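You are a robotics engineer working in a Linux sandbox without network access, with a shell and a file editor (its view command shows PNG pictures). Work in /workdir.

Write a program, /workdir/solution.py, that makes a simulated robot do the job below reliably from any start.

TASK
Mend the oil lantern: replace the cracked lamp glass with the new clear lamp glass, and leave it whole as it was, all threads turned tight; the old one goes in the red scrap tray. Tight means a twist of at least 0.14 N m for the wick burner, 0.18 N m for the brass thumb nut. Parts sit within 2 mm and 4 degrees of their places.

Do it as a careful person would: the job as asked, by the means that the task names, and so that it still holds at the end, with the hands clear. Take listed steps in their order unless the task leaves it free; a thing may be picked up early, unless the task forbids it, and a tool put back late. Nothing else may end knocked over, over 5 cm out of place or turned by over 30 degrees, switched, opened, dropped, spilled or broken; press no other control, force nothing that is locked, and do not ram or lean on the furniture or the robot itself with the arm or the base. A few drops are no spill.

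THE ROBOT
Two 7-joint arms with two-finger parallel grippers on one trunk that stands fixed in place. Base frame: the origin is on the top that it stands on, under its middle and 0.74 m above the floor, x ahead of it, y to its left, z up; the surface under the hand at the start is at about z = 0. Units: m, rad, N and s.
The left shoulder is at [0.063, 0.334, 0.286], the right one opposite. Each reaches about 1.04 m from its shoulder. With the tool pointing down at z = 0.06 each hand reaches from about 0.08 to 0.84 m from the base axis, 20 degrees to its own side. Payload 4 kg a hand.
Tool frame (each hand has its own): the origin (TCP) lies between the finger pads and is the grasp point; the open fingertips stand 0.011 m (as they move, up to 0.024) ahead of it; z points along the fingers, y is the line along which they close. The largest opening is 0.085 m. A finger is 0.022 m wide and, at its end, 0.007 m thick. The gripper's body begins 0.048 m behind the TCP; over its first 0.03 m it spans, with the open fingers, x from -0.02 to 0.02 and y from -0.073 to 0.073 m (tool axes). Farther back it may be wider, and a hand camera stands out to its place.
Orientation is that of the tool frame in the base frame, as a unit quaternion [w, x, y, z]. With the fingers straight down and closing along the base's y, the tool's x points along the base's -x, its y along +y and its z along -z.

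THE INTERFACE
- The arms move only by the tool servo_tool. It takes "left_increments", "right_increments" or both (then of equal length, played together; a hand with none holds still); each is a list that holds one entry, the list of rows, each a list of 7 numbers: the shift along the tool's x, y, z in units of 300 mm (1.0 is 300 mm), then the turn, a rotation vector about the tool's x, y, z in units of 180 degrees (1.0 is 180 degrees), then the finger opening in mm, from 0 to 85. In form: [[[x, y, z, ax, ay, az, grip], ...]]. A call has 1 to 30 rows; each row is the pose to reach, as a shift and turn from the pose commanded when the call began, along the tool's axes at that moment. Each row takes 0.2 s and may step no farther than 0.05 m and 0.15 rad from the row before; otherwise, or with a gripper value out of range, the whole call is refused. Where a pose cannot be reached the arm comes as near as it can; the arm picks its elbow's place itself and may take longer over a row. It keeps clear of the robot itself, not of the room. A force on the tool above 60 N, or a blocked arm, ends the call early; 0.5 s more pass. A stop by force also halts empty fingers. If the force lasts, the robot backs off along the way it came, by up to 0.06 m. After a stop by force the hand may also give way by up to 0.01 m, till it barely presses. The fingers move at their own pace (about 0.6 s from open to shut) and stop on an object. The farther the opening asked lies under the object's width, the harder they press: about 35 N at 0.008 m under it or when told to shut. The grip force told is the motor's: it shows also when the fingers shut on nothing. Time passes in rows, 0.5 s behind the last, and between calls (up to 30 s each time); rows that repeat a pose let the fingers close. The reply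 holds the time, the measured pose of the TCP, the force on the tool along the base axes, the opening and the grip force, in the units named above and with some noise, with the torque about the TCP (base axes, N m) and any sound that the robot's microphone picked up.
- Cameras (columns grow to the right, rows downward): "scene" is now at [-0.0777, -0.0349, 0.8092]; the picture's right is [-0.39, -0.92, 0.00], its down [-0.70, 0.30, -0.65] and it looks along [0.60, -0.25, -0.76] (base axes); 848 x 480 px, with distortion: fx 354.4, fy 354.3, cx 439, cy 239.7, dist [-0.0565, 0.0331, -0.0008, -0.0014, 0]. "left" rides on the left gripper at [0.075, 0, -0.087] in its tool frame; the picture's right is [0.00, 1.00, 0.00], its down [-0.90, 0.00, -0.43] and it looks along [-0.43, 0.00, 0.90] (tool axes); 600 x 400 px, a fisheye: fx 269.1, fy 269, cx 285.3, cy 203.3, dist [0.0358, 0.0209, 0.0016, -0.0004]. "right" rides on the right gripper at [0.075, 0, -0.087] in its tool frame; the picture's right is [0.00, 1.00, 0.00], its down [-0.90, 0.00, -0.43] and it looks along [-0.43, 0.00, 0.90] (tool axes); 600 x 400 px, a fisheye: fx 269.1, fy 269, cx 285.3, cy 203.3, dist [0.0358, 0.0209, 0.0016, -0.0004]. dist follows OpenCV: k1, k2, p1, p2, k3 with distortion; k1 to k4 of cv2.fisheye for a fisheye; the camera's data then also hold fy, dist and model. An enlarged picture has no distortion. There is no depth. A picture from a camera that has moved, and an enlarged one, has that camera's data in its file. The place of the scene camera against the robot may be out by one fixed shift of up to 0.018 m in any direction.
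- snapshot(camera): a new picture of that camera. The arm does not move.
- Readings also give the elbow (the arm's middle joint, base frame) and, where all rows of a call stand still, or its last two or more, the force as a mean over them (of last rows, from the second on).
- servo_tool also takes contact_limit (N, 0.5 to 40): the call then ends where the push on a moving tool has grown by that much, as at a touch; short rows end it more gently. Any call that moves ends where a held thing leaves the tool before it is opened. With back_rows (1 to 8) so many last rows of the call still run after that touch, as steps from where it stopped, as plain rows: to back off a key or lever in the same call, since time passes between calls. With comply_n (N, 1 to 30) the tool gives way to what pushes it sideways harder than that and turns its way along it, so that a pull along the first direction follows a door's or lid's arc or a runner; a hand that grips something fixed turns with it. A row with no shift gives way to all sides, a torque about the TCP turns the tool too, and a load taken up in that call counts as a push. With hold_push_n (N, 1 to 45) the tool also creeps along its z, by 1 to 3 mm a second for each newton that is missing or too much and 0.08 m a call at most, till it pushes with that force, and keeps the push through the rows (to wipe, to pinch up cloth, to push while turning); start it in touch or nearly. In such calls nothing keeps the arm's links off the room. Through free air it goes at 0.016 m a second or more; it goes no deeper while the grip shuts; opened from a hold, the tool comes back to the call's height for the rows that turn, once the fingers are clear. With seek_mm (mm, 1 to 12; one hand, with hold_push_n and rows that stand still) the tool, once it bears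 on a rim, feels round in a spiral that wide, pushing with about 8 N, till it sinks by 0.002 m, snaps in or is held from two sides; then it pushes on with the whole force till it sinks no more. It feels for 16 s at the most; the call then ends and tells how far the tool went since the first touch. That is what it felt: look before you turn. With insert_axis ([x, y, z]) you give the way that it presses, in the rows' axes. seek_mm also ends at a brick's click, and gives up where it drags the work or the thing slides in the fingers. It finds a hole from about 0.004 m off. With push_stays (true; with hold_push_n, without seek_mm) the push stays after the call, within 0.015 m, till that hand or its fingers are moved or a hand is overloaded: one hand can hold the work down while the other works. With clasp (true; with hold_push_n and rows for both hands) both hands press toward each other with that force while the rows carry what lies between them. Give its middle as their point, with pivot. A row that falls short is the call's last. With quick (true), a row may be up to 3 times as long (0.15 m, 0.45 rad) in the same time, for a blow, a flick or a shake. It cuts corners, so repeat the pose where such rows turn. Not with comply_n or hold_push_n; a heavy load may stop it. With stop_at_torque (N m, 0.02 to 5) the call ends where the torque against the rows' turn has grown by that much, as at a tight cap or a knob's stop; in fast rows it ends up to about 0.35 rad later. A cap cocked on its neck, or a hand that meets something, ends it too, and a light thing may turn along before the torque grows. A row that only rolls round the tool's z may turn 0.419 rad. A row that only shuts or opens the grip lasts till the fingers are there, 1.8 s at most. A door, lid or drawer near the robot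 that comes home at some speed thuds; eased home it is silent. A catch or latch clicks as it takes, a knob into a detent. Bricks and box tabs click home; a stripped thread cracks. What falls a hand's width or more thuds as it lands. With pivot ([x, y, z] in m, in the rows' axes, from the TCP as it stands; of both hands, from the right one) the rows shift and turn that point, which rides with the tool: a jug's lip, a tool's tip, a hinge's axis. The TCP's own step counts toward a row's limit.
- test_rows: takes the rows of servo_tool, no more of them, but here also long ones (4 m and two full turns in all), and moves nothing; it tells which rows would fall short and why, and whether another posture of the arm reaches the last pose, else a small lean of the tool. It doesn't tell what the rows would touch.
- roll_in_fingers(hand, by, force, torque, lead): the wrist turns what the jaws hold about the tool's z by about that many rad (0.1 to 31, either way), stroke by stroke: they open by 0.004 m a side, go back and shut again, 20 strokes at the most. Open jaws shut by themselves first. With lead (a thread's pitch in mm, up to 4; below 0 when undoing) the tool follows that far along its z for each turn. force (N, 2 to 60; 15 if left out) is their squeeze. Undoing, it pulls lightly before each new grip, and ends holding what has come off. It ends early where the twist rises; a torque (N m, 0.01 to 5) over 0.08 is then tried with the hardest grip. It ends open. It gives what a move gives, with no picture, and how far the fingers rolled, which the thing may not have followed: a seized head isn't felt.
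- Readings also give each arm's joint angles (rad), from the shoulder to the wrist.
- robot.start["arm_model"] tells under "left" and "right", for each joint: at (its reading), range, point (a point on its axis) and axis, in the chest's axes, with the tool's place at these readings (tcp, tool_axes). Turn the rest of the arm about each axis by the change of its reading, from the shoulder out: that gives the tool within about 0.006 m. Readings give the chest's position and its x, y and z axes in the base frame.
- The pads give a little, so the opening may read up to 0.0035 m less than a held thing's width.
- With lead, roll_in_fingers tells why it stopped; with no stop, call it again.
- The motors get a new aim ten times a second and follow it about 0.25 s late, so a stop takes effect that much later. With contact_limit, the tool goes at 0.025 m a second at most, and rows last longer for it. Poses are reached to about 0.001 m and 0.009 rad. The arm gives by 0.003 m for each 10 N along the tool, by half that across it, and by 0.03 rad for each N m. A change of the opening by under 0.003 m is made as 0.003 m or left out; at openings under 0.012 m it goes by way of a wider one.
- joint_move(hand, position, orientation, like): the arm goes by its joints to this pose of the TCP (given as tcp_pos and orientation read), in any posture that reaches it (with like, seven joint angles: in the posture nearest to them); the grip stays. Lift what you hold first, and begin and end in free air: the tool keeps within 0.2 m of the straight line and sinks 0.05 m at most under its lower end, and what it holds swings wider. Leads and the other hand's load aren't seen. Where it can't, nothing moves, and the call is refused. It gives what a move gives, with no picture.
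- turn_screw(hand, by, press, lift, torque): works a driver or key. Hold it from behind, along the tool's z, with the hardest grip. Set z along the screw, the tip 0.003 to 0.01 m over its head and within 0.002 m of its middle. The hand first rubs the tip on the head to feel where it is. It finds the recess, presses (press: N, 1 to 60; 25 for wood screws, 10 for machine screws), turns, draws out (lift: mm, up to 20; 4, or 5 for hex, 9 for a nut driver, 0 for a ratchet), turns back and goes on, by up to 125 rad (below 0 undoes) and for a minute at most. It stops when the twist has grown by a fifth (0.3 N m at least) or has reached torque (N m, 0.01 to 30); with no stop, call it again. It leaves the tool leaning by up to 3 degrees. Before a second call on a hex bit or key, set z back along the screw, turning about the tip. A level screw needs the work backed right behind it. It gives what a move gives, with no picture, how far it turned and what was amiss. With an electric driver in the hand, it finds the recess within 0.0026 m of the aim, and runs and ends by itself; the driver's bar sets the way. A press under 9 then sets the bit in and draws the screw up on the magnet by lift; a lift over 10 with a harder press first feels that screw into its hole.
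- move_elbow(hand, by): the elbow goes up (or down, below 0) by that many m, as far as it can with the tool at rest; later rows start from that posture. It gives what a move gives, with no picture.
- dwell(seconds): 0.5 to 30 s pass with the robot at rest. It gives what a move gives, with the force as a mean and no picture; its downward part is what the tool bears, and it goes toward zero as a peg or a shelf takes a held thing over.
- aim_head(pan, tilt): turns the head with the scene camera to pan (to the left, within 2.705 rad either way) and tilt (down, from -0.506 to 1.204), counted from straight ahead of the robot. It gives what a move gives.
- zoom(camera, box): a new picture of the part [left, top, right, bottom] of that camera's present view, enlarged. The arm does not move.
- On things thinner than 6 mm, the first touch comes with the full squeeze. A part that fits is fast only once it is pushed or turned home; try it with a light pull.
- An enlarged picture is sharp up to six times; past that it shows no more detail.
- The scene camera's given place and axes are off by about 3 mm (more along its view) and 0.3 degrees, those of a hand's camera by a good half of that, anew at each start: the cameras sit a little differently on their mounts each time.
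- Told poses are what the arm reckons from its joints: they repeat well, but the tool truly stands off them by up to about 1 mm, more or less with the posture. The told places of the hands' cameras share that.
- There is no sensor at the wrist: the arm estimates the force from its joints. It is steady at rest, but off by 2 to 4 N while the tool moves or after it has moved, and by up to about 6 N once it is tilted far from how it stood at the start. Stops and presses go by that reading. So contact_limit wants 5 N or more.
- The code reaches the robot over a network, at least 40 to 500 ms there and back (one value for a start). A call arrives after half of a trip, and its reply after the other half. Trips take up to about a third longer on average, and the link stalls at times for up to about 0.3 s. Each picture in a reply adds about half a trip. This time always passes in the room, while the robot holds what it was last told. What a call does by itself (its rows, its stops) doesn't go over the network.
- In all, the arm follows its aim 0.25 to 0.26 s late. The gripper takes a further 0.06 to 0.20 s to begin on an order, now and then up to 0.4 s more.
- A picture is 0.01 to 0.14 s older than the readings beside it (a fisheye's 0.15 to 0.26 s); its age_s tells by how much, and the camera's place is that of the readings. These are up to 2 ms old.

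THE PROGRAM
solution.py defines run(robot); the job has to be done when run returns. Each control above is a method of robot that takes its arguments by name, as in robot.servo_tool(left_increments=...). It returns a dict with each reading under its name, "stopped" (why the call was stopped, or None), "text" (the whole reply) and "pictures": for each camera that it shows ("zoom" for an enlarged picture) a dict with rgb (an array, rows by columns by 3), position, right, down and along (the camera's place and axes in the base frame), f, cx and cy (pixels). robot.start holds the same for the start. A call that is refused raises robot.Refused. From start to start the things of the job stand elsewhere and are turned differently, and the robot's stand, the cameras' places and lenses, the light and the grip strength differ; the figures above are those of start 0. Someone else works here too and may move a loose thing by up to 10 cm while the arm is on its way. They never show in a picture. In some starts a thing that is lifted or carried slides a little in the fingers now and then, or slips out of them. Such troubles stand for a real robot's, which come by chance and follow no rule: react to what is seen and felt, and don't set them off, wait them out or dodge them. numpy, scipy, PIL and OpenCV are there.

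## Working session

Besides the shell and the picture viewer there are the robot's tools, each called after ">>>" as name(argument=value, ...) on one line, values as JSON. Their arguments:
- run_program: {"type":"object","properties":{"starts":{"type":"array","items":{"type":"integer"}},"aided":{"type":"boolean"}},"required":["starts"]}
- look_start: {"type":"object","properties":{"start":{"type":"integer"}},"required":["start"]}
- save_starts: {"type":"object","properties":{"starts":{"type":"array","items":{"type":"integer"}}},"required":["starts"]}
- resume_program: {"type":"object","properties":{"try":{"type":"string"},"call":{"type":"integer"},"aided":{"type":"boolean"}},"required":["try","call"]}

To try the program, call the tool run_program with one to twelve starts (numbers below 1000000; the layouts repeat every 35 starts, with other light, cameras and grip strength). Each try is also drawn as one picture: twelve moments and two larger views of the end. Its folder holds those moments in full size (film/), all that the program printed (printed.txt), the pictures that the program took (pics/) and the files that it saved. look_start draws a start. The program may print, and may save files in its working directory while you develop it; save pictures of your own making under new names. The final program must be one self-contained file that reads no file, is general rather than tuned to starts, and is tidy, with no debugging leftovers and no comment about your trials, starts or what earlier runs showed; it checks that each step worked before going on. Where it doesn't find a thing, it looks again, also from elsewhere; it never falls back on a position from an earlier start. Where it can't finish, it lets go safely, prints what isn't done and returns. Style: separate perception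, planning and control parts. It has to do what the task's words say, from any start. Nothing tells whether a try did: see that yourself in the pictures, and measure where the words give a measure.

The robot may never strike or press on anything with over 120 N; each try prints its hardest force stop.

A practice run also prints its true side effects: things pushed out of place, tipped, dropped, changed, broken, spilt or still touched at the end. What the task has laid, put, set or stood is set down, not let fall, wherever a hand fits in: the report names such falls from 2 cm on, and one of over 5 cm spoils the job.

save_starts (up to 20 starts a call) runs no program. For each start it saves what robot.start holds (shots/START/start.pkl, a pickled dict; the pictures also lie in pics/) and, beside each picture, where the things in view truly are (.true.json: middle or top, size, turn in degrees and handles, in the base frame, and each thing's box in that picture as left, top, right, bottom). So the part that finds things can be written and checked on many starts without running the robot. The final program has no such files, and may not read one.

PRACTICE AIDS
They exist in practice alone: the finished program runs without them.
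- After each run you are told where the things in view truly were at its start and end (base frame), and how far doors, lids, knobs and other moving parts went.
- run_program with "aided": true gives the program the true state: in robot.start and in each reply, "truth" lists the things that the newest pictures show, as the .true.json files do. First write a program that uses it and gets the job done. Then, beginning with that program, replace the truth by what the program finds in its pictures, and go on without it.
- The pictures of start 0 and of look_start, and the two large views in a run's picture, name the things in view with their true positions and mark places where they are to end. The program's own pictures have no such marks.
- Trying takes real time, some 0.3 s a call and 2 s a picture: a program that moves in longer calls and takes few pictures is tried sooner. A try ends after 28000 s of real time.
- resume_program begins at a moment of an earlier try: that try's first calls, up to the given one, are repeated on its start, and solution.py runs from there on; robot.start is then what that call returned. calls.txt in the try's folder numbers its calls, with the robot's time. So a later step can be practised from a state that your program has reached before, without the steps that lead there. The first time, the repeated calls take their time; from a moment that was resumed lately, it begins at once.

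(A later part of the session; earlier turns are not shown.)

```bash
cd /workdir; cat dev/e2.py; cat dev/e3.py; cat mont.py pr.sh
```

```text
def run(robot):
    np.set_printoptions(precision=4,suppress=True,linewidth=200)
    L,R=arms(robot); rad=np.radians
    u=np.array([.7071,-.7071,0]); v=np.array([.7071,.7071,0]); Z=np.array([0,0,1.])
    C0=np.array([0.5586,-0.2616,0]); S={'C':C0.copy(),'u':u}
    def D(y): return down(rad(y))
    def shot(name,P,r): 
        zoom_at(R,P,r,name)
    def wide(name): keep(name,R.call('snapshot',camera='right')['pictures']['right'])
    def tr(names=('nut','hood','tank','glass','burner'),cam='scene'): return truth(R,names,cam)
    def update():
        for t in tr(cam='right'):
            if t['name']=='lantern tank':
                c=np.array([*t['centre'][:2],0])
                if np.linalg.norm(c-S['C'])>0.0008: S['C']=c
                a=rad(t['yaw']); S['u']=-np.array([np.cos(a),np.sin(a),0]); S['yaw']=t['yaw']
    def rod(k): return S['C']+k*0.049*S['u']
    RL=aim(rad(-85),rad(35),np.pi)
    def hold(first=False):
        tcp=S['C']+0.05*v+0.036*Z-RL@np.array([0.011,0,0.024])
        if first:
            K=Kin(robot.start,'left'); pre=tcp-0.10*RL[:,2]+0.1*Z
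            q=K.ik(pre,RL,[0.22, 0.785, -0.037, 1.244, -0.965, 1.166, -1.2]); print(q)
            L.fingers(0)
            r=L.call('joint_move',hand='left',position=[float(x) for x in pre],orientation=R_to_quat(RL),like=[float(x) for x in q]); L.sync()
        L.go(tcp+0.008*Z-0.03*RL[:,2],RL); L.settle(tcp+0.008*Z,RL,tol=0.001); L.brief('Lover')
        r=L.go(tcp-0.008*Z,RL,step=0.004,contact_limit=8); L.brief('Ltouch')
        r=raw(L,[[0,0,0,0,0,0,0]]*5,hold_push_n=20,push_stays=True,insert_axis=[float(x) for x in RL.T@[0,0,-1]]); L.sync(); L.brief('Lpush')
    def unhold():
        L.sync(); L.go(L.cp+0.015*Z); L.go(L.cp-0.12*RL[:,2]+0.06*Z)
    def strokes(P,z,turns,sign,per,y0=70,y1=310,**kw):
        a,b=(y0,y1) if sign>0 else (y1,y0)
        n=int(np.ceil(rad(abs(b-a))/per)); left=turns*360; first=True
        while left>1:
            sw=min(left,abs(b-a)); m=int(np.ceil(rad(sw)/per)); poses=[]
            if not first:
                poses+=[(P+z*Z,D(b),36)]+[(P+z*Z,D(b+(a-b)*k/n),36) for k in range(1,n+1)]
                if len(poses)+m+1>30: R.play(poses); poses=[]
            poses+=[(P+z*Z,D(a),15)]+[(P+(z+sign*0.001*sw/360*k/m)*Z,D(a+sign*sw*k/m),15) for k in range(1,m+1)]
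            r=R.play(poses,**kw); z+=sign*0.001*sw/360; left-=sw; first=False
            R.brief(f'{turns-left/360:.2f}'); 
            if r['stopped']: break
        print(R.get('elbow'),R.get('joint angles'))
        return z
    def lower(P,z,tag,lim=7):
        r=R.go(np.array([P[0],P[1],z]),step=0.004,contact_limit=lim); R.brief(tag); return r
    park={-1:C0-0.09*u-0.065*v,1:C0+0.09*u-0.075*v}
    R.go([0.48,-0.30,0.40],D(135),turn=0.14)
    R.go(C0+0.30*Z-0.03*v,D(225),turn=0.14,hold=1); wide('w0'); shot('top0',C0+0.1*Z,0.09)
    hold(True)
    keep('s0',R.call('zoom',camera='scene',box=[360,100,560,300])['pictures']['zoom'])
    for k in (-1,1):
        update(); P=rod(k)
        R.go(P+0.21*Z,D(190),grip=40); R.go(P+0.21*Z,D(70),turn=0.3); R.settle(P+0.163*Z,D(70))
        z=strokes(P,0.163,6.4,1,0.41 if k<0 else 0.28)
        R.go(P+(z+0.004)*Z,hold=1); R.brief('pull'); tr(('nut',))
        R.go(P+(z+0.035)*Z); R.go(R.cp,D(135 if k<0 else 225),turn=0.3,hold=1); shot(f'nuthand{k}',R.cp-0.035*Z,0.045)
        if k>0: R.go(R.cp,D(135),turn=0.3)
        R.go(park[k]+0.21*Z); R.go(park[k]+0.045*Z); lower(park[k],0.028,'down')
        R.fingers(45); R.go(park[k]+0.09*Z,hold=1); shot(f'nuttable{k}',park[k]+0.018*Z,0.04); wide(f'wnut{k}'); R.go(park[k]+0.22*Z); tr(('nut',))
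    unhold()
    R.go(S['C']+0.30*Z-0.03*v,D(225),hold=1); wide('w1'); shot('top1',S['C']+0.1*Z,0.09); update()
    C=S['C']
    R.go(C+0.21*Z,grip=50,hold=1); shot('hoodnear',C+0.13*Z,0.075)
    R.settle(C+0.163*Z,D(225)); R.fingers(15); R.brief('hood'); shot('hoodgrip',C+0.13*Z,0.075)
    R.go(C+0.20*Z,step=0.01,hold=1); R.brief('lifted'); shot('hoodhand',C+0.155*Z,0.075); tr(cam='right')
    H=C0-0.27*u+0.04*v
    R.go(H+0.20*Z); R.go(H+0.055*Z); lower(H,0.035,'down'); R.fingers(50); R.go(H+0.11*Z,hold=1); shot('hoodtable',H+0.02*Z,0.075); wide('whood'); R.go(H+0.22*Z)
    R.go(C+0.30*Z-0.03*v,D(225),hold=1); wide('w2'); shot('top2',C+0.1*Z,0.09); update(); C=S['C']
    R.go(C+0.18*Z,D(135),grip=75,hold=1); shot('oldnear',C+0.11*Z,0.075)
    R.settle(C+0.122*Z,D(135)); R.fingers(47); R.brief('old'); shot('oldgrip',C+0.09*Z,0.075)
    R.go(C+0.24*Z,step=0.02,hold=1); R.brief('lifted'); shot('oldhand',C+0.2*Z,0.075); tr(cam='right')
    T=np.array([0.707,-0.382,0]); R.go(T+0.24*Z); R.go(T+0.105*Z); lower(T,0.08,'down'); R.fingers(75); R.go(T+0.22*Z,hold=1); wide('wtray')
    R.go(C+0.30*Z-0.03*v,D(225),hold=1); wide('w3'); shot('top3',C+0.08*Z,0.09); update(); C=S['C']
    R.go(C+0.20*Z,hold=1); shot('burner',C+0.06*Z,0.07)
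    R.go(C+0.20*Z-0.12*v,hold=1); shot('burner2',C+0.06*Z,0.07)
    R.go(C+0.20*Z+0.06*v,hold=1); shot('burner3',C+0.06*Z,0.07)
    G=np.array([0.46,-0.139,0]); R.go(G+0.22*Z,D(135),grip=75,hold=1); shot('newfar',G+0.05*Z,0.08); wide('wnew')
    R.go(G+0.14*Z,hold=1); shot('newnear',G+0.07*Z,0.07)
    R.settle(G+0.086*Z,D(135)); R.fingers(47); R.brief('new'); R.go(G+0.24*Z,hold=1); shot('newhand',G+0.2*Z,0.075)
    R.go(C+0.24*Z); R.settle(C+0.16*Z,D(135)); shot('newover',C+0.08*Z,0.075)
    for off in (0.003,0.0):
        R.settle(C+off*u+0.134*Z,D(135)); lower(C+off*u,0.116,f'g{off}'); shot(f'newin{off}',C+0.06*Z,0.06); tr(('glass','tank'))
    R.fingers(75); R.go(C+0.22*Z,step=0.02); R.go(C+0.30*Z-0.03*v,D(225),hold=1); shot('top4',C+0.1*Z,0.09); update(); C=S['C']
    R.go(H+0.22*Z,D(225),grip=50); R.go(H+0.08*Z); R.settle(H+0.043*Z,D(225)); R.fingers(15); R.brief('hood'); R.go(H+0.20*Z); R.go(C+0.20*Z)
    for off in (0.003,0.0018,0.0):
        R.settle(C+off*u+0.184*Z,D(225)); shot(f'hoodover{off}',C+0.145*Z,0.075); lower(C+off*u,0.158,f'h{off}'); tr(('hood','tank'))
    R.fingers(50); R.go(C+0.22*Z,step=0.02); R.go(C+0.30*Z-0.03*v,D(225),hold=1); shot('top5',C+0.1*Z,0.09); update()
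    hold()
    for k in (-1,1):
        R.go(park[k]+0.22*Z,D(135),grip=45); R.go(park[k]+0.07*Z); R.settle(park[k]+0.034*Z,D(135)); R.fingers(15); R.brief('nut')
        R.go(park[k]+0.21*Z); R.go(rod(k)+0.21*Z); update(); P=rod(k)
        R.go(P+0.19*Z,D(225),turn=0.3)
        for off in ((0.003,0.002,0.001,0.0) if k<0 else (0.0,)):
            R.settle(P+off*u+0.180*Z,D(225)); shot(f'nutover{k}_{off}',P+0.145*Z,0.035); lower(P+off*u,0.164,f'n{off}'); tr(('nut','tank'))
        z=R.p[2]
        R.fingers(36); R.go(P+z*Z,D(310),turn=0.3)
        z=strokes(P,z,2,-1,0.41); tr(('nut','tank'))
        R.fingers(36); R.go(P+z*Z,D(310),turn=0.41)
        z=strokes(P,z,3.33,-1,0.41); tr(('nut','tank'))
        R.fingers(36); R.go(P+z*Z,D(310),turn=0.41); R.fingers(15); R.brief('grip')
        if k<0:
            for rep in range(3):
                r=R.go(P+(z-0.0005)*Z,D(135),turn=0.1,stop_at_torque=0.2); R.brief('tight'); extra(r); tr(('nut','tank'))
                R.call('dwell',seconds=0.5); R.brief('dwell'); R.fingers(36); R.brief('open'); tr(('nut','tank'))
                R.go(P+(z-0.0005)*Z,D(310),turn=0.41); R.fingers(15); R.brief('grip')
        else:
            R.fingers(36); R.go(P+z*Z,D(190),turn=0.41)
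            r=R.call('roll_in_fingers',hand='right',by=8,torque=0.28,lead=1.0); R.sync(); R.brief('roll'); extra(r); tr(('nut','tank'))
        R.fingers(45); R.sync(); R.go(R.cp+0.05*Z); R.go(R.cp,D(190),turn=0.3)
    unhold(); R.go(S['C']+0.30*Z-0.03*v,D(225),hold=1); shot('top6',C+0.1*Z,0.09)
def run(robot):
    np.set_printoptions(precision=4,suppress=True,linewidth=200)
    L,R=arms(robot); rad=np.radians
    u=np.array([.7071,-.7071,0]); v=np.array([.7071,.7071,0]); Z=np.array([0,0,1.])
    C0=np.array([0.5586,-0.2616,0]); S={'C':C0.copy(),'u':u}
    def D(y): return down(rad(y))
    def shot(name,P,r): 
        zoom_at(R,P,r,name)
    def wide(name): keep(name,R.call('snapshot',camera='right')['pictures']['right'])
    def tr(names=('nut','hood','tank','glass','burner'),cam='scene'): return truth(R,names,cam)
    def update():
        for t in tr(cam='right'):
            if t['name']=='lantern tank':
                c=np.array([*t['centre'][:2],0])
                if np.linalg.norm(c-S['C'])>0.0008: S['C']=c
                a=rad(t['yaw']); S['u']=-np.array([np.cos(a),np.sin(a),0]); S['yaw']=t['yaw']
    def rod(k): return S['C']+k*0.049*S['u']
    RL=aim(rad(-85),rad(35),np.pi)
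    def hold(first=False):
        tcp=S['C']+0.05*v+0.036*Z-RL@np.array([0.011,0,0.024])
        if first:
            K=Kin(robot.start,'left'); pre=tcp-0.10*RL[:,2]+0.1*Z
            q=K.ik(pre,RL,[0.22, 0.785, -0.037, 1.244, -0.965, 1.166, -1.2]); print(q)
            L.fingers(0)
            r=L.call('joint_move',hand='left',position=[float(x) for x in pre],orientation=R_to_quat(RL),like=[float(x) for x in q]); L.sync()
        L.go(tcp+0.008*Z-0.03*RL[:,2],RL); L.settle(tcp+0.008*Z,RL,tol=0.001); L.brief('Lover')
        r=L.go(tcp-0.008*Z,RL,step=0.004,contact_limit=8); L.brief('Ltouch')
        r=raw(L,[[0,0,0,0,0,0,0]]*5,hold_push_n=20,push_stays=True,insert_axis=[float(x) for x in RL.T@[0,0,-1]]); L.sync(); L.brief('Lpush')
    def unhold():
        L.sync(); L.go(L.cp+0.015*Z); L.go(L.cp-0.12*RL[:,2]+0.06*Z)
    def strokes(P,z,turns,sign,per,y0=70,y1=310,**kw):
        a,b=(y0,y1) if sign>0 else (y1,y0)
        n=int(np.ceil(rad(abs(b-a))/per)); left=turns*360; first=True
        while left>1:
            sw=min(left,abs(b-a)); m=int(np.ceil(rad(sw)/per)); poses=[]
            if not first:
                poses+=[(P+z*Z,D(b),36)]+[(P+z*Z,D(b+(a-b)*k/n),36) for k in range(1,n+1)]
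                if len(poses)+m+1>30: R.play(poses); poses=[]
            poses+=[(P+z*Z,D(a),15)]+[(P+(z+sign*0.001*sw/360*k/m)*Z,D(a+sign*sw*k/m),15) for k in range(1,m+1)]
            r=R.play(poses,**kw); z+=sign*0.001*sw/360; left-=sw; first=False
            R.brief(f'{turns-left/360:.2f}'); 
            if r['stopped']: break
        print(R.get('elbow'),R.get('joint angles'))
        return z
    def lower(P,z,tag,lim=7):
        r=R.go(np.array([P[0],P[1],z]),step=0.004,contact_limit=lim); R.brief(tag); return r
    park={-1:C0-0.09*u-0.065*v,1:C0+0.09*u-0.075*v}

    st=pickle.load(open('/workdir/shots/1/start.pkl','rb')); R.lens=st['pictures']['right']; L.lens=st['pictures']['left']
    R.call('dwell',seconds=0.5); L.grip=0; R.grip=50; L.sync(); R.sync(); L.brief('L0')
    def ts(): tr(('nut','tank'))
    update()
    vv=np.array([-S['u'][1],S['u'][0],0])
    tcp=S['C']+0.049*vv+0.036*Z-RL@np.array([0.011,0,0.024])
    L.go(L.cp+0.004*Z); L.settle(tcp+0.008*Z,RL,tol=0.001); L.brief('Lover')
    r=L.go(L.cp-0.016*Z,step=0.004,contact_limit=6); L.brief('Ltouch')
    for k in range(3):
        L.go(L.cp-0.003*Z+0.0005*np.array([0,-1,0]),hold=2); L.brief('Lpress')
    ts()
    k=-1
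    R.go(park[k]+0.22*Z,D(135),grip=45); R.go(park[k]+0.07*Z); R.settle(park[k]+0.034*Z,D(135)); R.fingers(15); R.brief('nut')
    R.go(park[k]+0.21*Z); R.go(rod(k)+0.21*Z); update(); P=rod(k); L.brief('L')
    R.go(P+0.19*Z); R.spin(225)
    for j,off in enumerate((0.0025*u,0.002*v,-0.0012*u)):
        R.settle(P+off+0.180*Z,D(225)); shot(f'nutover{j}',P+0.145*Z,0.035); lower(P+off,0.164,f'n{j}'); ts()
        r=raw(R,[[0,0,0,0,0,0,15]]*(3 if j<2 else 10),hold_push_n=10,**({'seek_mm':4} if j<2 else {})); R.sync(); extra(r); R.brief('seek'); ts(); shot(f'nutin{j}',P+0.145*Z,0.035)
        if j<2: R.go(R.cp+0.012*Z)
    R.fingers(36); R.sync(); update(); P=rod(k); ts()
    R.spin(300); z=0.1685; R.settle(P+z*Z,D(300))
    z=strokes(P,z,1.222,-1,0.41,80,300); ts()
    R.fingers(36); R.spin(300)
    z=strokes(P,z,4.277,-1,0.41,80,300,stop_at_torque=0.25); ts()
    for rep in range(6):
        R.fingers(36); R.spin(300); R.settle(P+0.163*Z,D(300)); R.fingers(15); R.brief('grip')
        r=R.spin(100,per=7,stop_at_torque=0.2); R.brief('tight'); extra(r); ts()
        if r['stopped']: break
    R.call('dwell',seconds=0.5); R.brief('dwell'); R.fingers(36); R.brief('open'); ts()
    R.spin(220); R.settle(P+0.163*Z,D(220)); R.fingers(15); R.brief('grip')
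    for j in range(10):
        R.spin(R.yaw()-5); R.brief('more'); extra(R.last) if 'crack' in R.last['text'] or 'sound' in R.last['text'] else None
        if j%2: ts()
    R.fingers(36); R.brief('open'); ts(); R.fingers(15); R.brief('grip')
    for j in range(10):
        R.spin(R.yaw()+4); R.brief('undo')
        if j%2: ts()
    R.fingers(36); R.brief('open'); R.spin(190)
    r=R.call('roll_in_fingers',hand='right',by=2,torque=0.3,lead=1.0); R.sync(); R.brief('roll'); extra(r); ts()
    R.spin(190); R.fingers(15); R.brief('grip')
    for j in range(8):
        R.spin(R.yaw()+4); R.brief('undo')
    ts(); R.fingers(45); L.brief('L')
    L.go(L.cp+0.02*Z); L.brief('L'); r=L.go(L.cp-0.12*RL[:,2]+0.06*Z); L.brief('L'); extra(r)
import sys,cv2,numpy as np
def mont(files,out,cols=3,scale=1.0,labels=None):
    ims=[cv2.imread(f) if isinstance(f,str) else f for f in files]
    ims=[cv2.resize(i,None,fx=scale,fy=scale,interpolation=cv2.INTER_AREA if scale<1 else cv2.INTER_CUBIC) for i in ims]
    h=max(i.shape[0] for i in ims); w=max(i.shape[1] for i in ims)
    rows=(len(ims)+cols-1)//cols
    M=np.zeros((rows*h,cols*w,3),np.uint8)
    for k,i in enumerate(ims):
        M[k//cols*h:k//cols*h+i.shape[0],k%cols*w:k%cols*w+i.shape[1]]=i
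        lab=labels[k] if labels else (files[k][-28:] if isinstance(files[k],str) else str(k))
        cv2.putText(M,lab,(k%cols*w+3,k//cols*h+14),cv2.FONT_HERSHEY_SIMPLEX,0.45,(0,255,0),1)
    cv2.imwrite(out,M)
if __name__=='__main__':
    mont(sys.argv[4:],sys.argv[1],int(sys.argv[2]),float(sys.argv[3]))
sed -e "s/\x27//g; s/ thumb nut/nut/g; s/ntern //g; s/lamp glass/glass/g; s/, /,/g; s/0\.\([0-9][0-9][0-9]\)/.\1/g" $1/printed.txt | cut -c1-${2:-190}
```

```bash
cd /workdir; ls runs runs/010_start1 runs/012_start1; sh pr.sh runs/012_start1 170 | tail -40; cat shots/3/pics/000_scene.true.json 2>/dev/null | head -c 2500; ls shots/3 shots/3/pics
```

```text
runs:
002_start1
004_start0
005_start0
006_start0
007_start1
008_start1
009_start1
010_start1
011_start1
012_start1

runs/010_start1:
burner.pkl
burner.png
burner2.pkl
burner2.png
burner3.pkl
burner3.png
calls.txt
film
film.png
hoodgrip.pkl
hoodgrip.png
hoodhand.pkl
hoodhand.png
hoodnear.pkl
hoodnear.png
hoodover0.0.pkl
hoodover0.0.png
hoodover0.0018.pkl
hoodover0.0018.png
hoodover0.003.pkl
hoodover0.003.png
hoodtable.pkl
hoodtable.png
newfar.pkl
newfar.png
newhand.pkl
newhand.png
newin0.0.pkl
newin0.0.png
newin0.003.pkl
newin0.003.png
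newnear.pkl
newnear.png
newover.pkl
newover.png
nuthand-1.pkl
nuthand-1.png
nuthand1.pkl
nuthand1.png
nuttable-1.pkl
nuttable-1.png
nuttable1.pkl
nuttable1.png
oldgrip.pkl
oldgrip.png
oldhand.pkl
oldhand.png
oldnear.pkl
oldnear.png
pics
printed.txt
s0.pkl
s0.png
solution.py
top0.pkl
top0.png
top1.pkl
top1.png
top2.pkl
top2.png
top3.pkl
top3.png
top4.pkl
top4.png
top5.pkl
top5.png
w0.pkl
w0.png
w1.pkl
w1.png
w2.pkl
w2.png
w3.pkl
w3.png
whood.pkl
whood.png
wnew.pkl
wnew.png
wnut-1.pkl
wnut-1.png
wnut1.pkl
wnut1.png
wtray.pkl
wtray.png

runs/012_start1:
calls.txt
film
film.png
nutin0.pkl
nutin0.png
nutin1.pkl
nutin1.png
nutin2.pkl
nutin2.png
nutover0.pkl
nutover0.png
nutover1.pkl
nutover1.png
nutover2.pkl
nutover2.png
pics
printed.txt
solution.py
open     t 622.5 w 792 p [ 518.7 -235.8  163. ] yaw 169.8 F [-0.1,1.1,1.0] M [-0.22,0.0,0.15] o .0363 g 0.0 el 0.51 j7 -1.236 
  truth: [(nut,[0.57,-.379,.018],-169.0,0),(nut,[0.65,-.314,.018],64.0,180),(tank,[.548,-.275,.071],127.0,0)]
grip     t 624.2 w 799 p [ 518.7 -235.7  162.9] yaw 169.8 F [-0.3,1.3,0.9] M [-0.26,-0.02,0.14] o .0156 g 0.0 el 0.51 j7 -1.236 
undo     t 625.2 w 803 p [ 518.5 -235.7  163. ] yaw 174.0 F [0.4,0.5,0.9] M [-0.08,-0.17,0.06] o .0156 g 0.1 el 0.51 j7 -1.169 
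undo     t 626.2 w 806 p [ 518.6 -235.7  163.1] yaw 177.9 F [0.2,0.4,0.9] M [0.0,-0.03,0.13] o .0156 g 0.0 el 0.50 j7 -1.103 
  truth: [(nut,[0.57,-.379,.018],-169.0,0),(nut,[0.65,-.314,.018],64.0,180),(tank,[.548,-.275,.071],127.0,0)]
undo     t 627.6 w 813 p [ 518.7 -235.9  163. ] yaw 181.8 F [-1.5,0.2,0.5] M [-0.06,-0.3,0.0] o .0156 g 0.0 el 0.50 j7 -1.045 
undo     t 628.5 w 816 p [ 518.5 -235.8  163. ] yaw 186.1 F [-1.2,0.4,1.0] M [-0.18,-0.2,0.09] o .0156 g 0.1 el 0.50 j7 -.977 
  truth: [(nut,[0.57,-.379,.018],-169.0,0),(nut,[0.65,-.314,.018],64.0,180),(tank,[.548,-.275,.071],127.0,0)]
undo     t 630.0 w 820 p [ 518.5 -236.   163. ] yaw 190.0 F [-0.9,0.7,0.4] M [-0.23,-0.07,0.16] o .0156 g 0.1 el 0.49 j7 -.913 
undo     t 631.0 w 823 p [ 518.6 -236.1  163. ] yaw 194.0 F [0.0,0.5,-0.7] M [-0.05,-0.04,-0.05] o .0156 g 0.0 el 0.49 j7 -.846 
  truth: [(nut,[0.57,-.379,.018],-169.0,0),(nut,[0.65,-.314,.018],64.0,180),(tank,[.548,-.275,.071],127.0,0)]
undo     t 632.5 w 828 p [ 518.7 -235.8  163.5] yaw 198.1 F [-1.1,2.2,0.5] M [-0.31,-0.21,0.06] o .0156 g 0.1 el 0.49 j7 -.787 
undo     t 633.5 w 831 p [ 518.6 -235.7  162.3] yaw 202.1 F [-0.9,1.3,0.3] M [-0.31,-0.12,0.1] o .0156 g 0.1 el 0.48 j7 -.721 
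  truth: [(nut,[0.57,-.379,.018],-169.0,0),(nut,[0.65,-.314,.018],64.0,180),(tank,[.548,-.275,.071],127.0,0)]
undo     t 634.9 w 835 p [ 518.6 -236.   163. ] yaw 205.8 F [-0.1,2.3,0.1] M [-0.41,-0.02,0.16] o .0156 g 0.1 el 0.48 j7 -.661 
undo     t 635.9 w 837 p [ 518.7 -235.9  163.2] yaw 209.9 F [0.1,1.7,1.5] M [-0.37,-0.07,0.08] o .0156 g 0.0 el 0.48 j7 -.586 
  truth: [(nut,[0.57,-.379,.018],-169.0,0),(nut,[0.65,-.314,.018],64.0,180),(tank,[.548,-.275,.071],127.0,0)]
open     t 637.7 w 842 p [ 518.7 -236.   162.9] yaw 209.8 F [0.1,1.5,1.4] M [-0.36,-0.07,0.08] o .0363 g 0.1 el 0.48 j7 -.588 
roll     t 641.3 w 854 p [ 518.4 -235.8  165.8] yaw 189.9 F [0.8,1.2,1.1] M [-0.18,0.13,0.12] o 0.0 g 34.0 el 0.53 j7 -.836 the grip shut on nothing
  >> the grip shut on nothing | [fingers rolled: 0.0,strokes: 0,stopped: the grip shut on nothing]
  truth: [(nut,[0.57,-.379,.018],-169.0,0),(nut,[0.65,-.314,.018],64.0,180),(tank,[.547,-.275,.071],127.0,0)]
grip     t 644.4 w 865 p [ 518.5 -235.7  165.7] yaw 189.9 F [0.9,1.0,0.5] M [-0.21,0.15,0.09] o .0147 g 0.1 el 0.53 j7 -.836 
undo     t 645.4 w 868 p [ 518.4 -235.8  165.8] yaw 194.1 F [0.6,0.6,0.5] M [-0.12,-0.01,0.12] o .0147 g 0.0 el 0.53 j7 -0.77 
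undo     t 646.5 w 870 p [ 518.4 -235.9  165.8] yaw 197.9 F [0.0,0.1,0.1] M [-0.15,-0.07,0.14] o .0147 g 0.0 el 0.53 j7 -.709 
undo     t 647.5 w 872 p [ 518.6 -235.8  165.9] yaw 202.0 F [-1.6,-0.1,0.4] M [0.01,-0.24,0.17] o .0147 g 0.0 el 0.52 j7 -.642 
undo     t 648.5 w 875 p [ 518.4 -235.7  165.8] yaw 205.9 F [0.0,0.4,1.1] M [-0.05,-0.09,0.19] o .0147 g 0.0 el 0.52 j7 -.588 
undo     t 649.6 w 877 p [ 518.3 -235.7  165.8] yaw 210.0 F [1.0,1.1,1.9] M [-0.19,0.19,0.15] o .0147 g 0.0 el 0.52 j7 -.524 
undo     t 650.5 w 880 p [ 518.5 -235.6  165.9] yaw 213.9 F [-0.8,1.0,0.8] M [-0.13,-0.15,0.08] o .0147 g 0.2 el 0.51 j7 -.461 
undo     t 651.5 w 882 p [ 518.5 -235.6  165.9] yaw 217.9 F [-1.7,0.9,-0.4] M [-0.17,-0.38,-0.02] o .0147 g 0.1 el 0.51 j7 -.396 
undo     t 652.5 w 886 p [ 518.2 -235.7  165.6] yaw 221.8 F [0.1,0.5,0.4] M [-0.08,-0.03,0.14] o .0147 g 0.0 el 0.51 j7 -.326 
  truth: [(nut,[0.57,-.379,.018],-169.0,0),(nut,[0.65,-.314,.018],64.0,180),(tank,[.547,-.275,.071],127.0,0)]
L        t 654.4 w 891 p [ 593.9 -232.4   58.8] yaw 274.6 F [-0.1,-1.9,0.4] M [-0.05,-0.14,0.23] o 0.0 g 33.8 el 0.46 j7 -.998 
   deviation left [ 0.8 -0.6  8.7]
  >> None | ["left joints allow a turn about the tools z of: [5.76,-1.92]"]
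L        t 655.5 w 893 p [ 593.3 -232.3   78.4] yaw 274.6 F [-0.6,-1.5,0.9] M [-0.02,-0.13,0.01] o 0.0 g 33.8 el 0.47 j7 -1.042 
   deviation left [.4673 .7758 8.2708]
  >> None | ["left joints allow a turn about the tools z of: [5.934,-1.92]"]
L        t 657.5 w 898 p [ 584.4 -133.   206.8] yaw 274.6 F [0.5,-1.7,-0.4] M [-0.23,-0.1,-0.19] o 0.0 g 33.9 el 0.58 j7 -1.164 
  >> None | ["left joints allow a turn about the tools z of: [5.934,-1.92]"]
{"time_s": 0.0, "things": [{"name": "clear lamp glass", "centre": [0.501, -0.084, 0.045], "size": [0.052, 0.051, 0.09], "yaw": -12.0, "tilt": 0, "foot_top_z": [0.0, 0.09], "box": [384, 245, 407, 281]}, {"name": "lantern hood", "centre": [0.559, -0.262, 0.149], "size": [0.116, 0.068, 0.058], "yaw": 135.0, "tilt": 0, "foot_top_z": [0.12, 0.178], "box": [442, 198, 469, 227]}, {"name": "brass thumb nut", "centre": [0.593, -0.296, 0.147], "size": [0.026, 0.026, 0.036], "yaw": 135.0, "tilt": 0, "foot_top_z": [0.129, 0.165], "box": [459, 187, 470, 202]}, {"name": "brass thumb nut", "centre": [0.524, -0.227, 0.147], "size": [0.026, 0.026, 0.036], "yaw": 135.0, "tilt": 0, "foot_top_z": [0.129, 0.165], "box": [442, 210, 452, 225]}, {"name": "cracked lamp glass", "centre": [0.559, -0.262, 0.081], "size": [0.052, 0.051, 0.09], "yaw": 135.0, "tilt": 0, "foot_top_z": [0.036, 0.126], "box": [445, 220, 465, 241]}, {"name": "red scrap tray", "top": [0.707, -0.382, 0.004], "size": [0.14, 0.11], "yaw": 135.0}, {"name": "lantern leaflet", "centre": [0.43, -0.524, 0.133], "size": [0.42, 0.193, 0.265], "yaw": 143.0, "tilt": 0, "foot_top_z": [0.0, 0.265], "box": [506, 138, 616, 331]}, {"name": "notched end panel", "centre": [0.258, 0.039, 0.092], "size": [0.11, 0.004, 0.168], "yaw": 135.0, "tilt": 0, "foot_top_z": [0.008, 0.176], "box": [333, 313, 382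, 393]}, {"name": "notched end panel", "centre": [0.216, -0.003, 0.092], "size": [0.11, 0.004, 0.168], "yaw": 135.0, "tilt": 0, "foot_top_z": [0.008, 0.176], "box": [361, 327, 404, 407]}, {"name": "clear wide panel", "centre": [0.173, -0.046, 0.092], "size": [0.16, 0.004, 0.168], "yaw": 135.0, "tilt": 0, "foot_top_z": [0.008, 0.176], "box": [382, 331, 433, 433]}, {"name": "grooved post", "centre": [0.127, 0.103, 0.104], "size": [0.02, 0.02, 0.195], "yaw": 135.0, "tilt": 0, "foot_top_z": [0.006, 0.201], "box": [312, 406, 348, 448]}, {"name": "clear wide panel", "centre": [0.131, -0.088, 0.092], "size": [0.16, 0.004, 0.168], "yaw": 135.0, "tilt": 0, "foot_top_z": [0.008, 0.176], "box": [413, 345, 461, 449]}]}shots/3:
pics
start.pkl

shots/3/pics:
000_left.json
000_left.png
000_left.true.json
000_right.json
000_right.png
000_right.true.json
000_scene.json
000_scene.png
000_scene.true.json
```

```bash
cd /workdir/runs/010_start1; python3 ../../mont.py ../../v/m.png 3 0.75 top0.png top1.png top2.png top3.png top4.png top5.png
```

```text
(no output)
```

View /workdir/v/m.png

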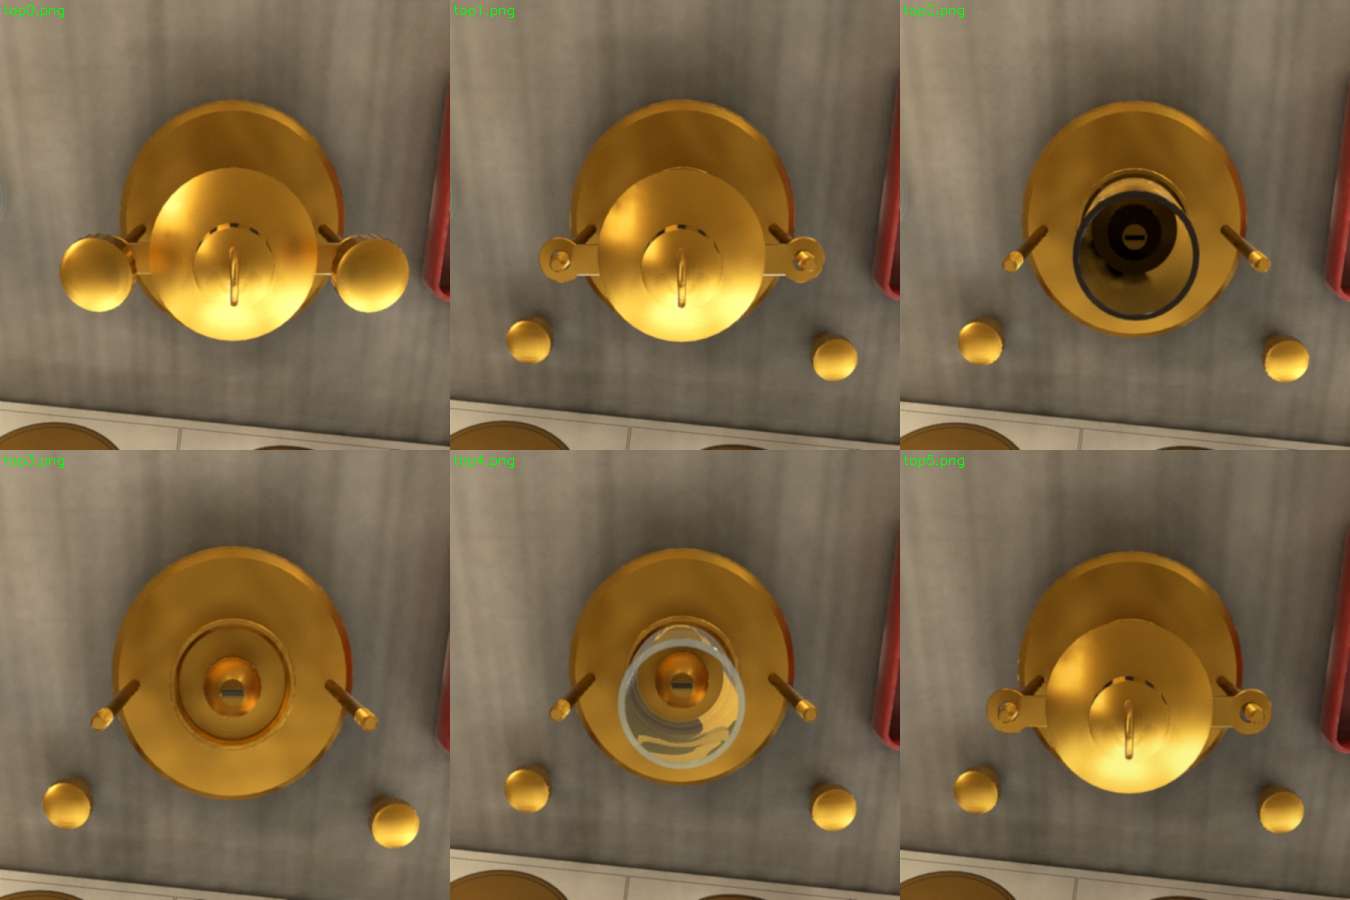

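```bash
cd /workdir/runs/010_start1; python3 ../../mont.py ../../v/m.png 4 0.6 nuthand-1.png nuthand1.png nuttable-1.png hoodnear.png hoodgrip.png hoodhand.png hoodtable.png hoodover0.0.png oldgrip.png oldhand.png newfar.png newnear.png newhand.png newover.png ../012_start1/nutover0.png ../012_start1/nutin0.png;  python3 ../../mont.py ../../v/m2.png 2 1 w0.png w1.png wnut1.png whood.png wtray.png wnew.png
```

```text
(no output)
```

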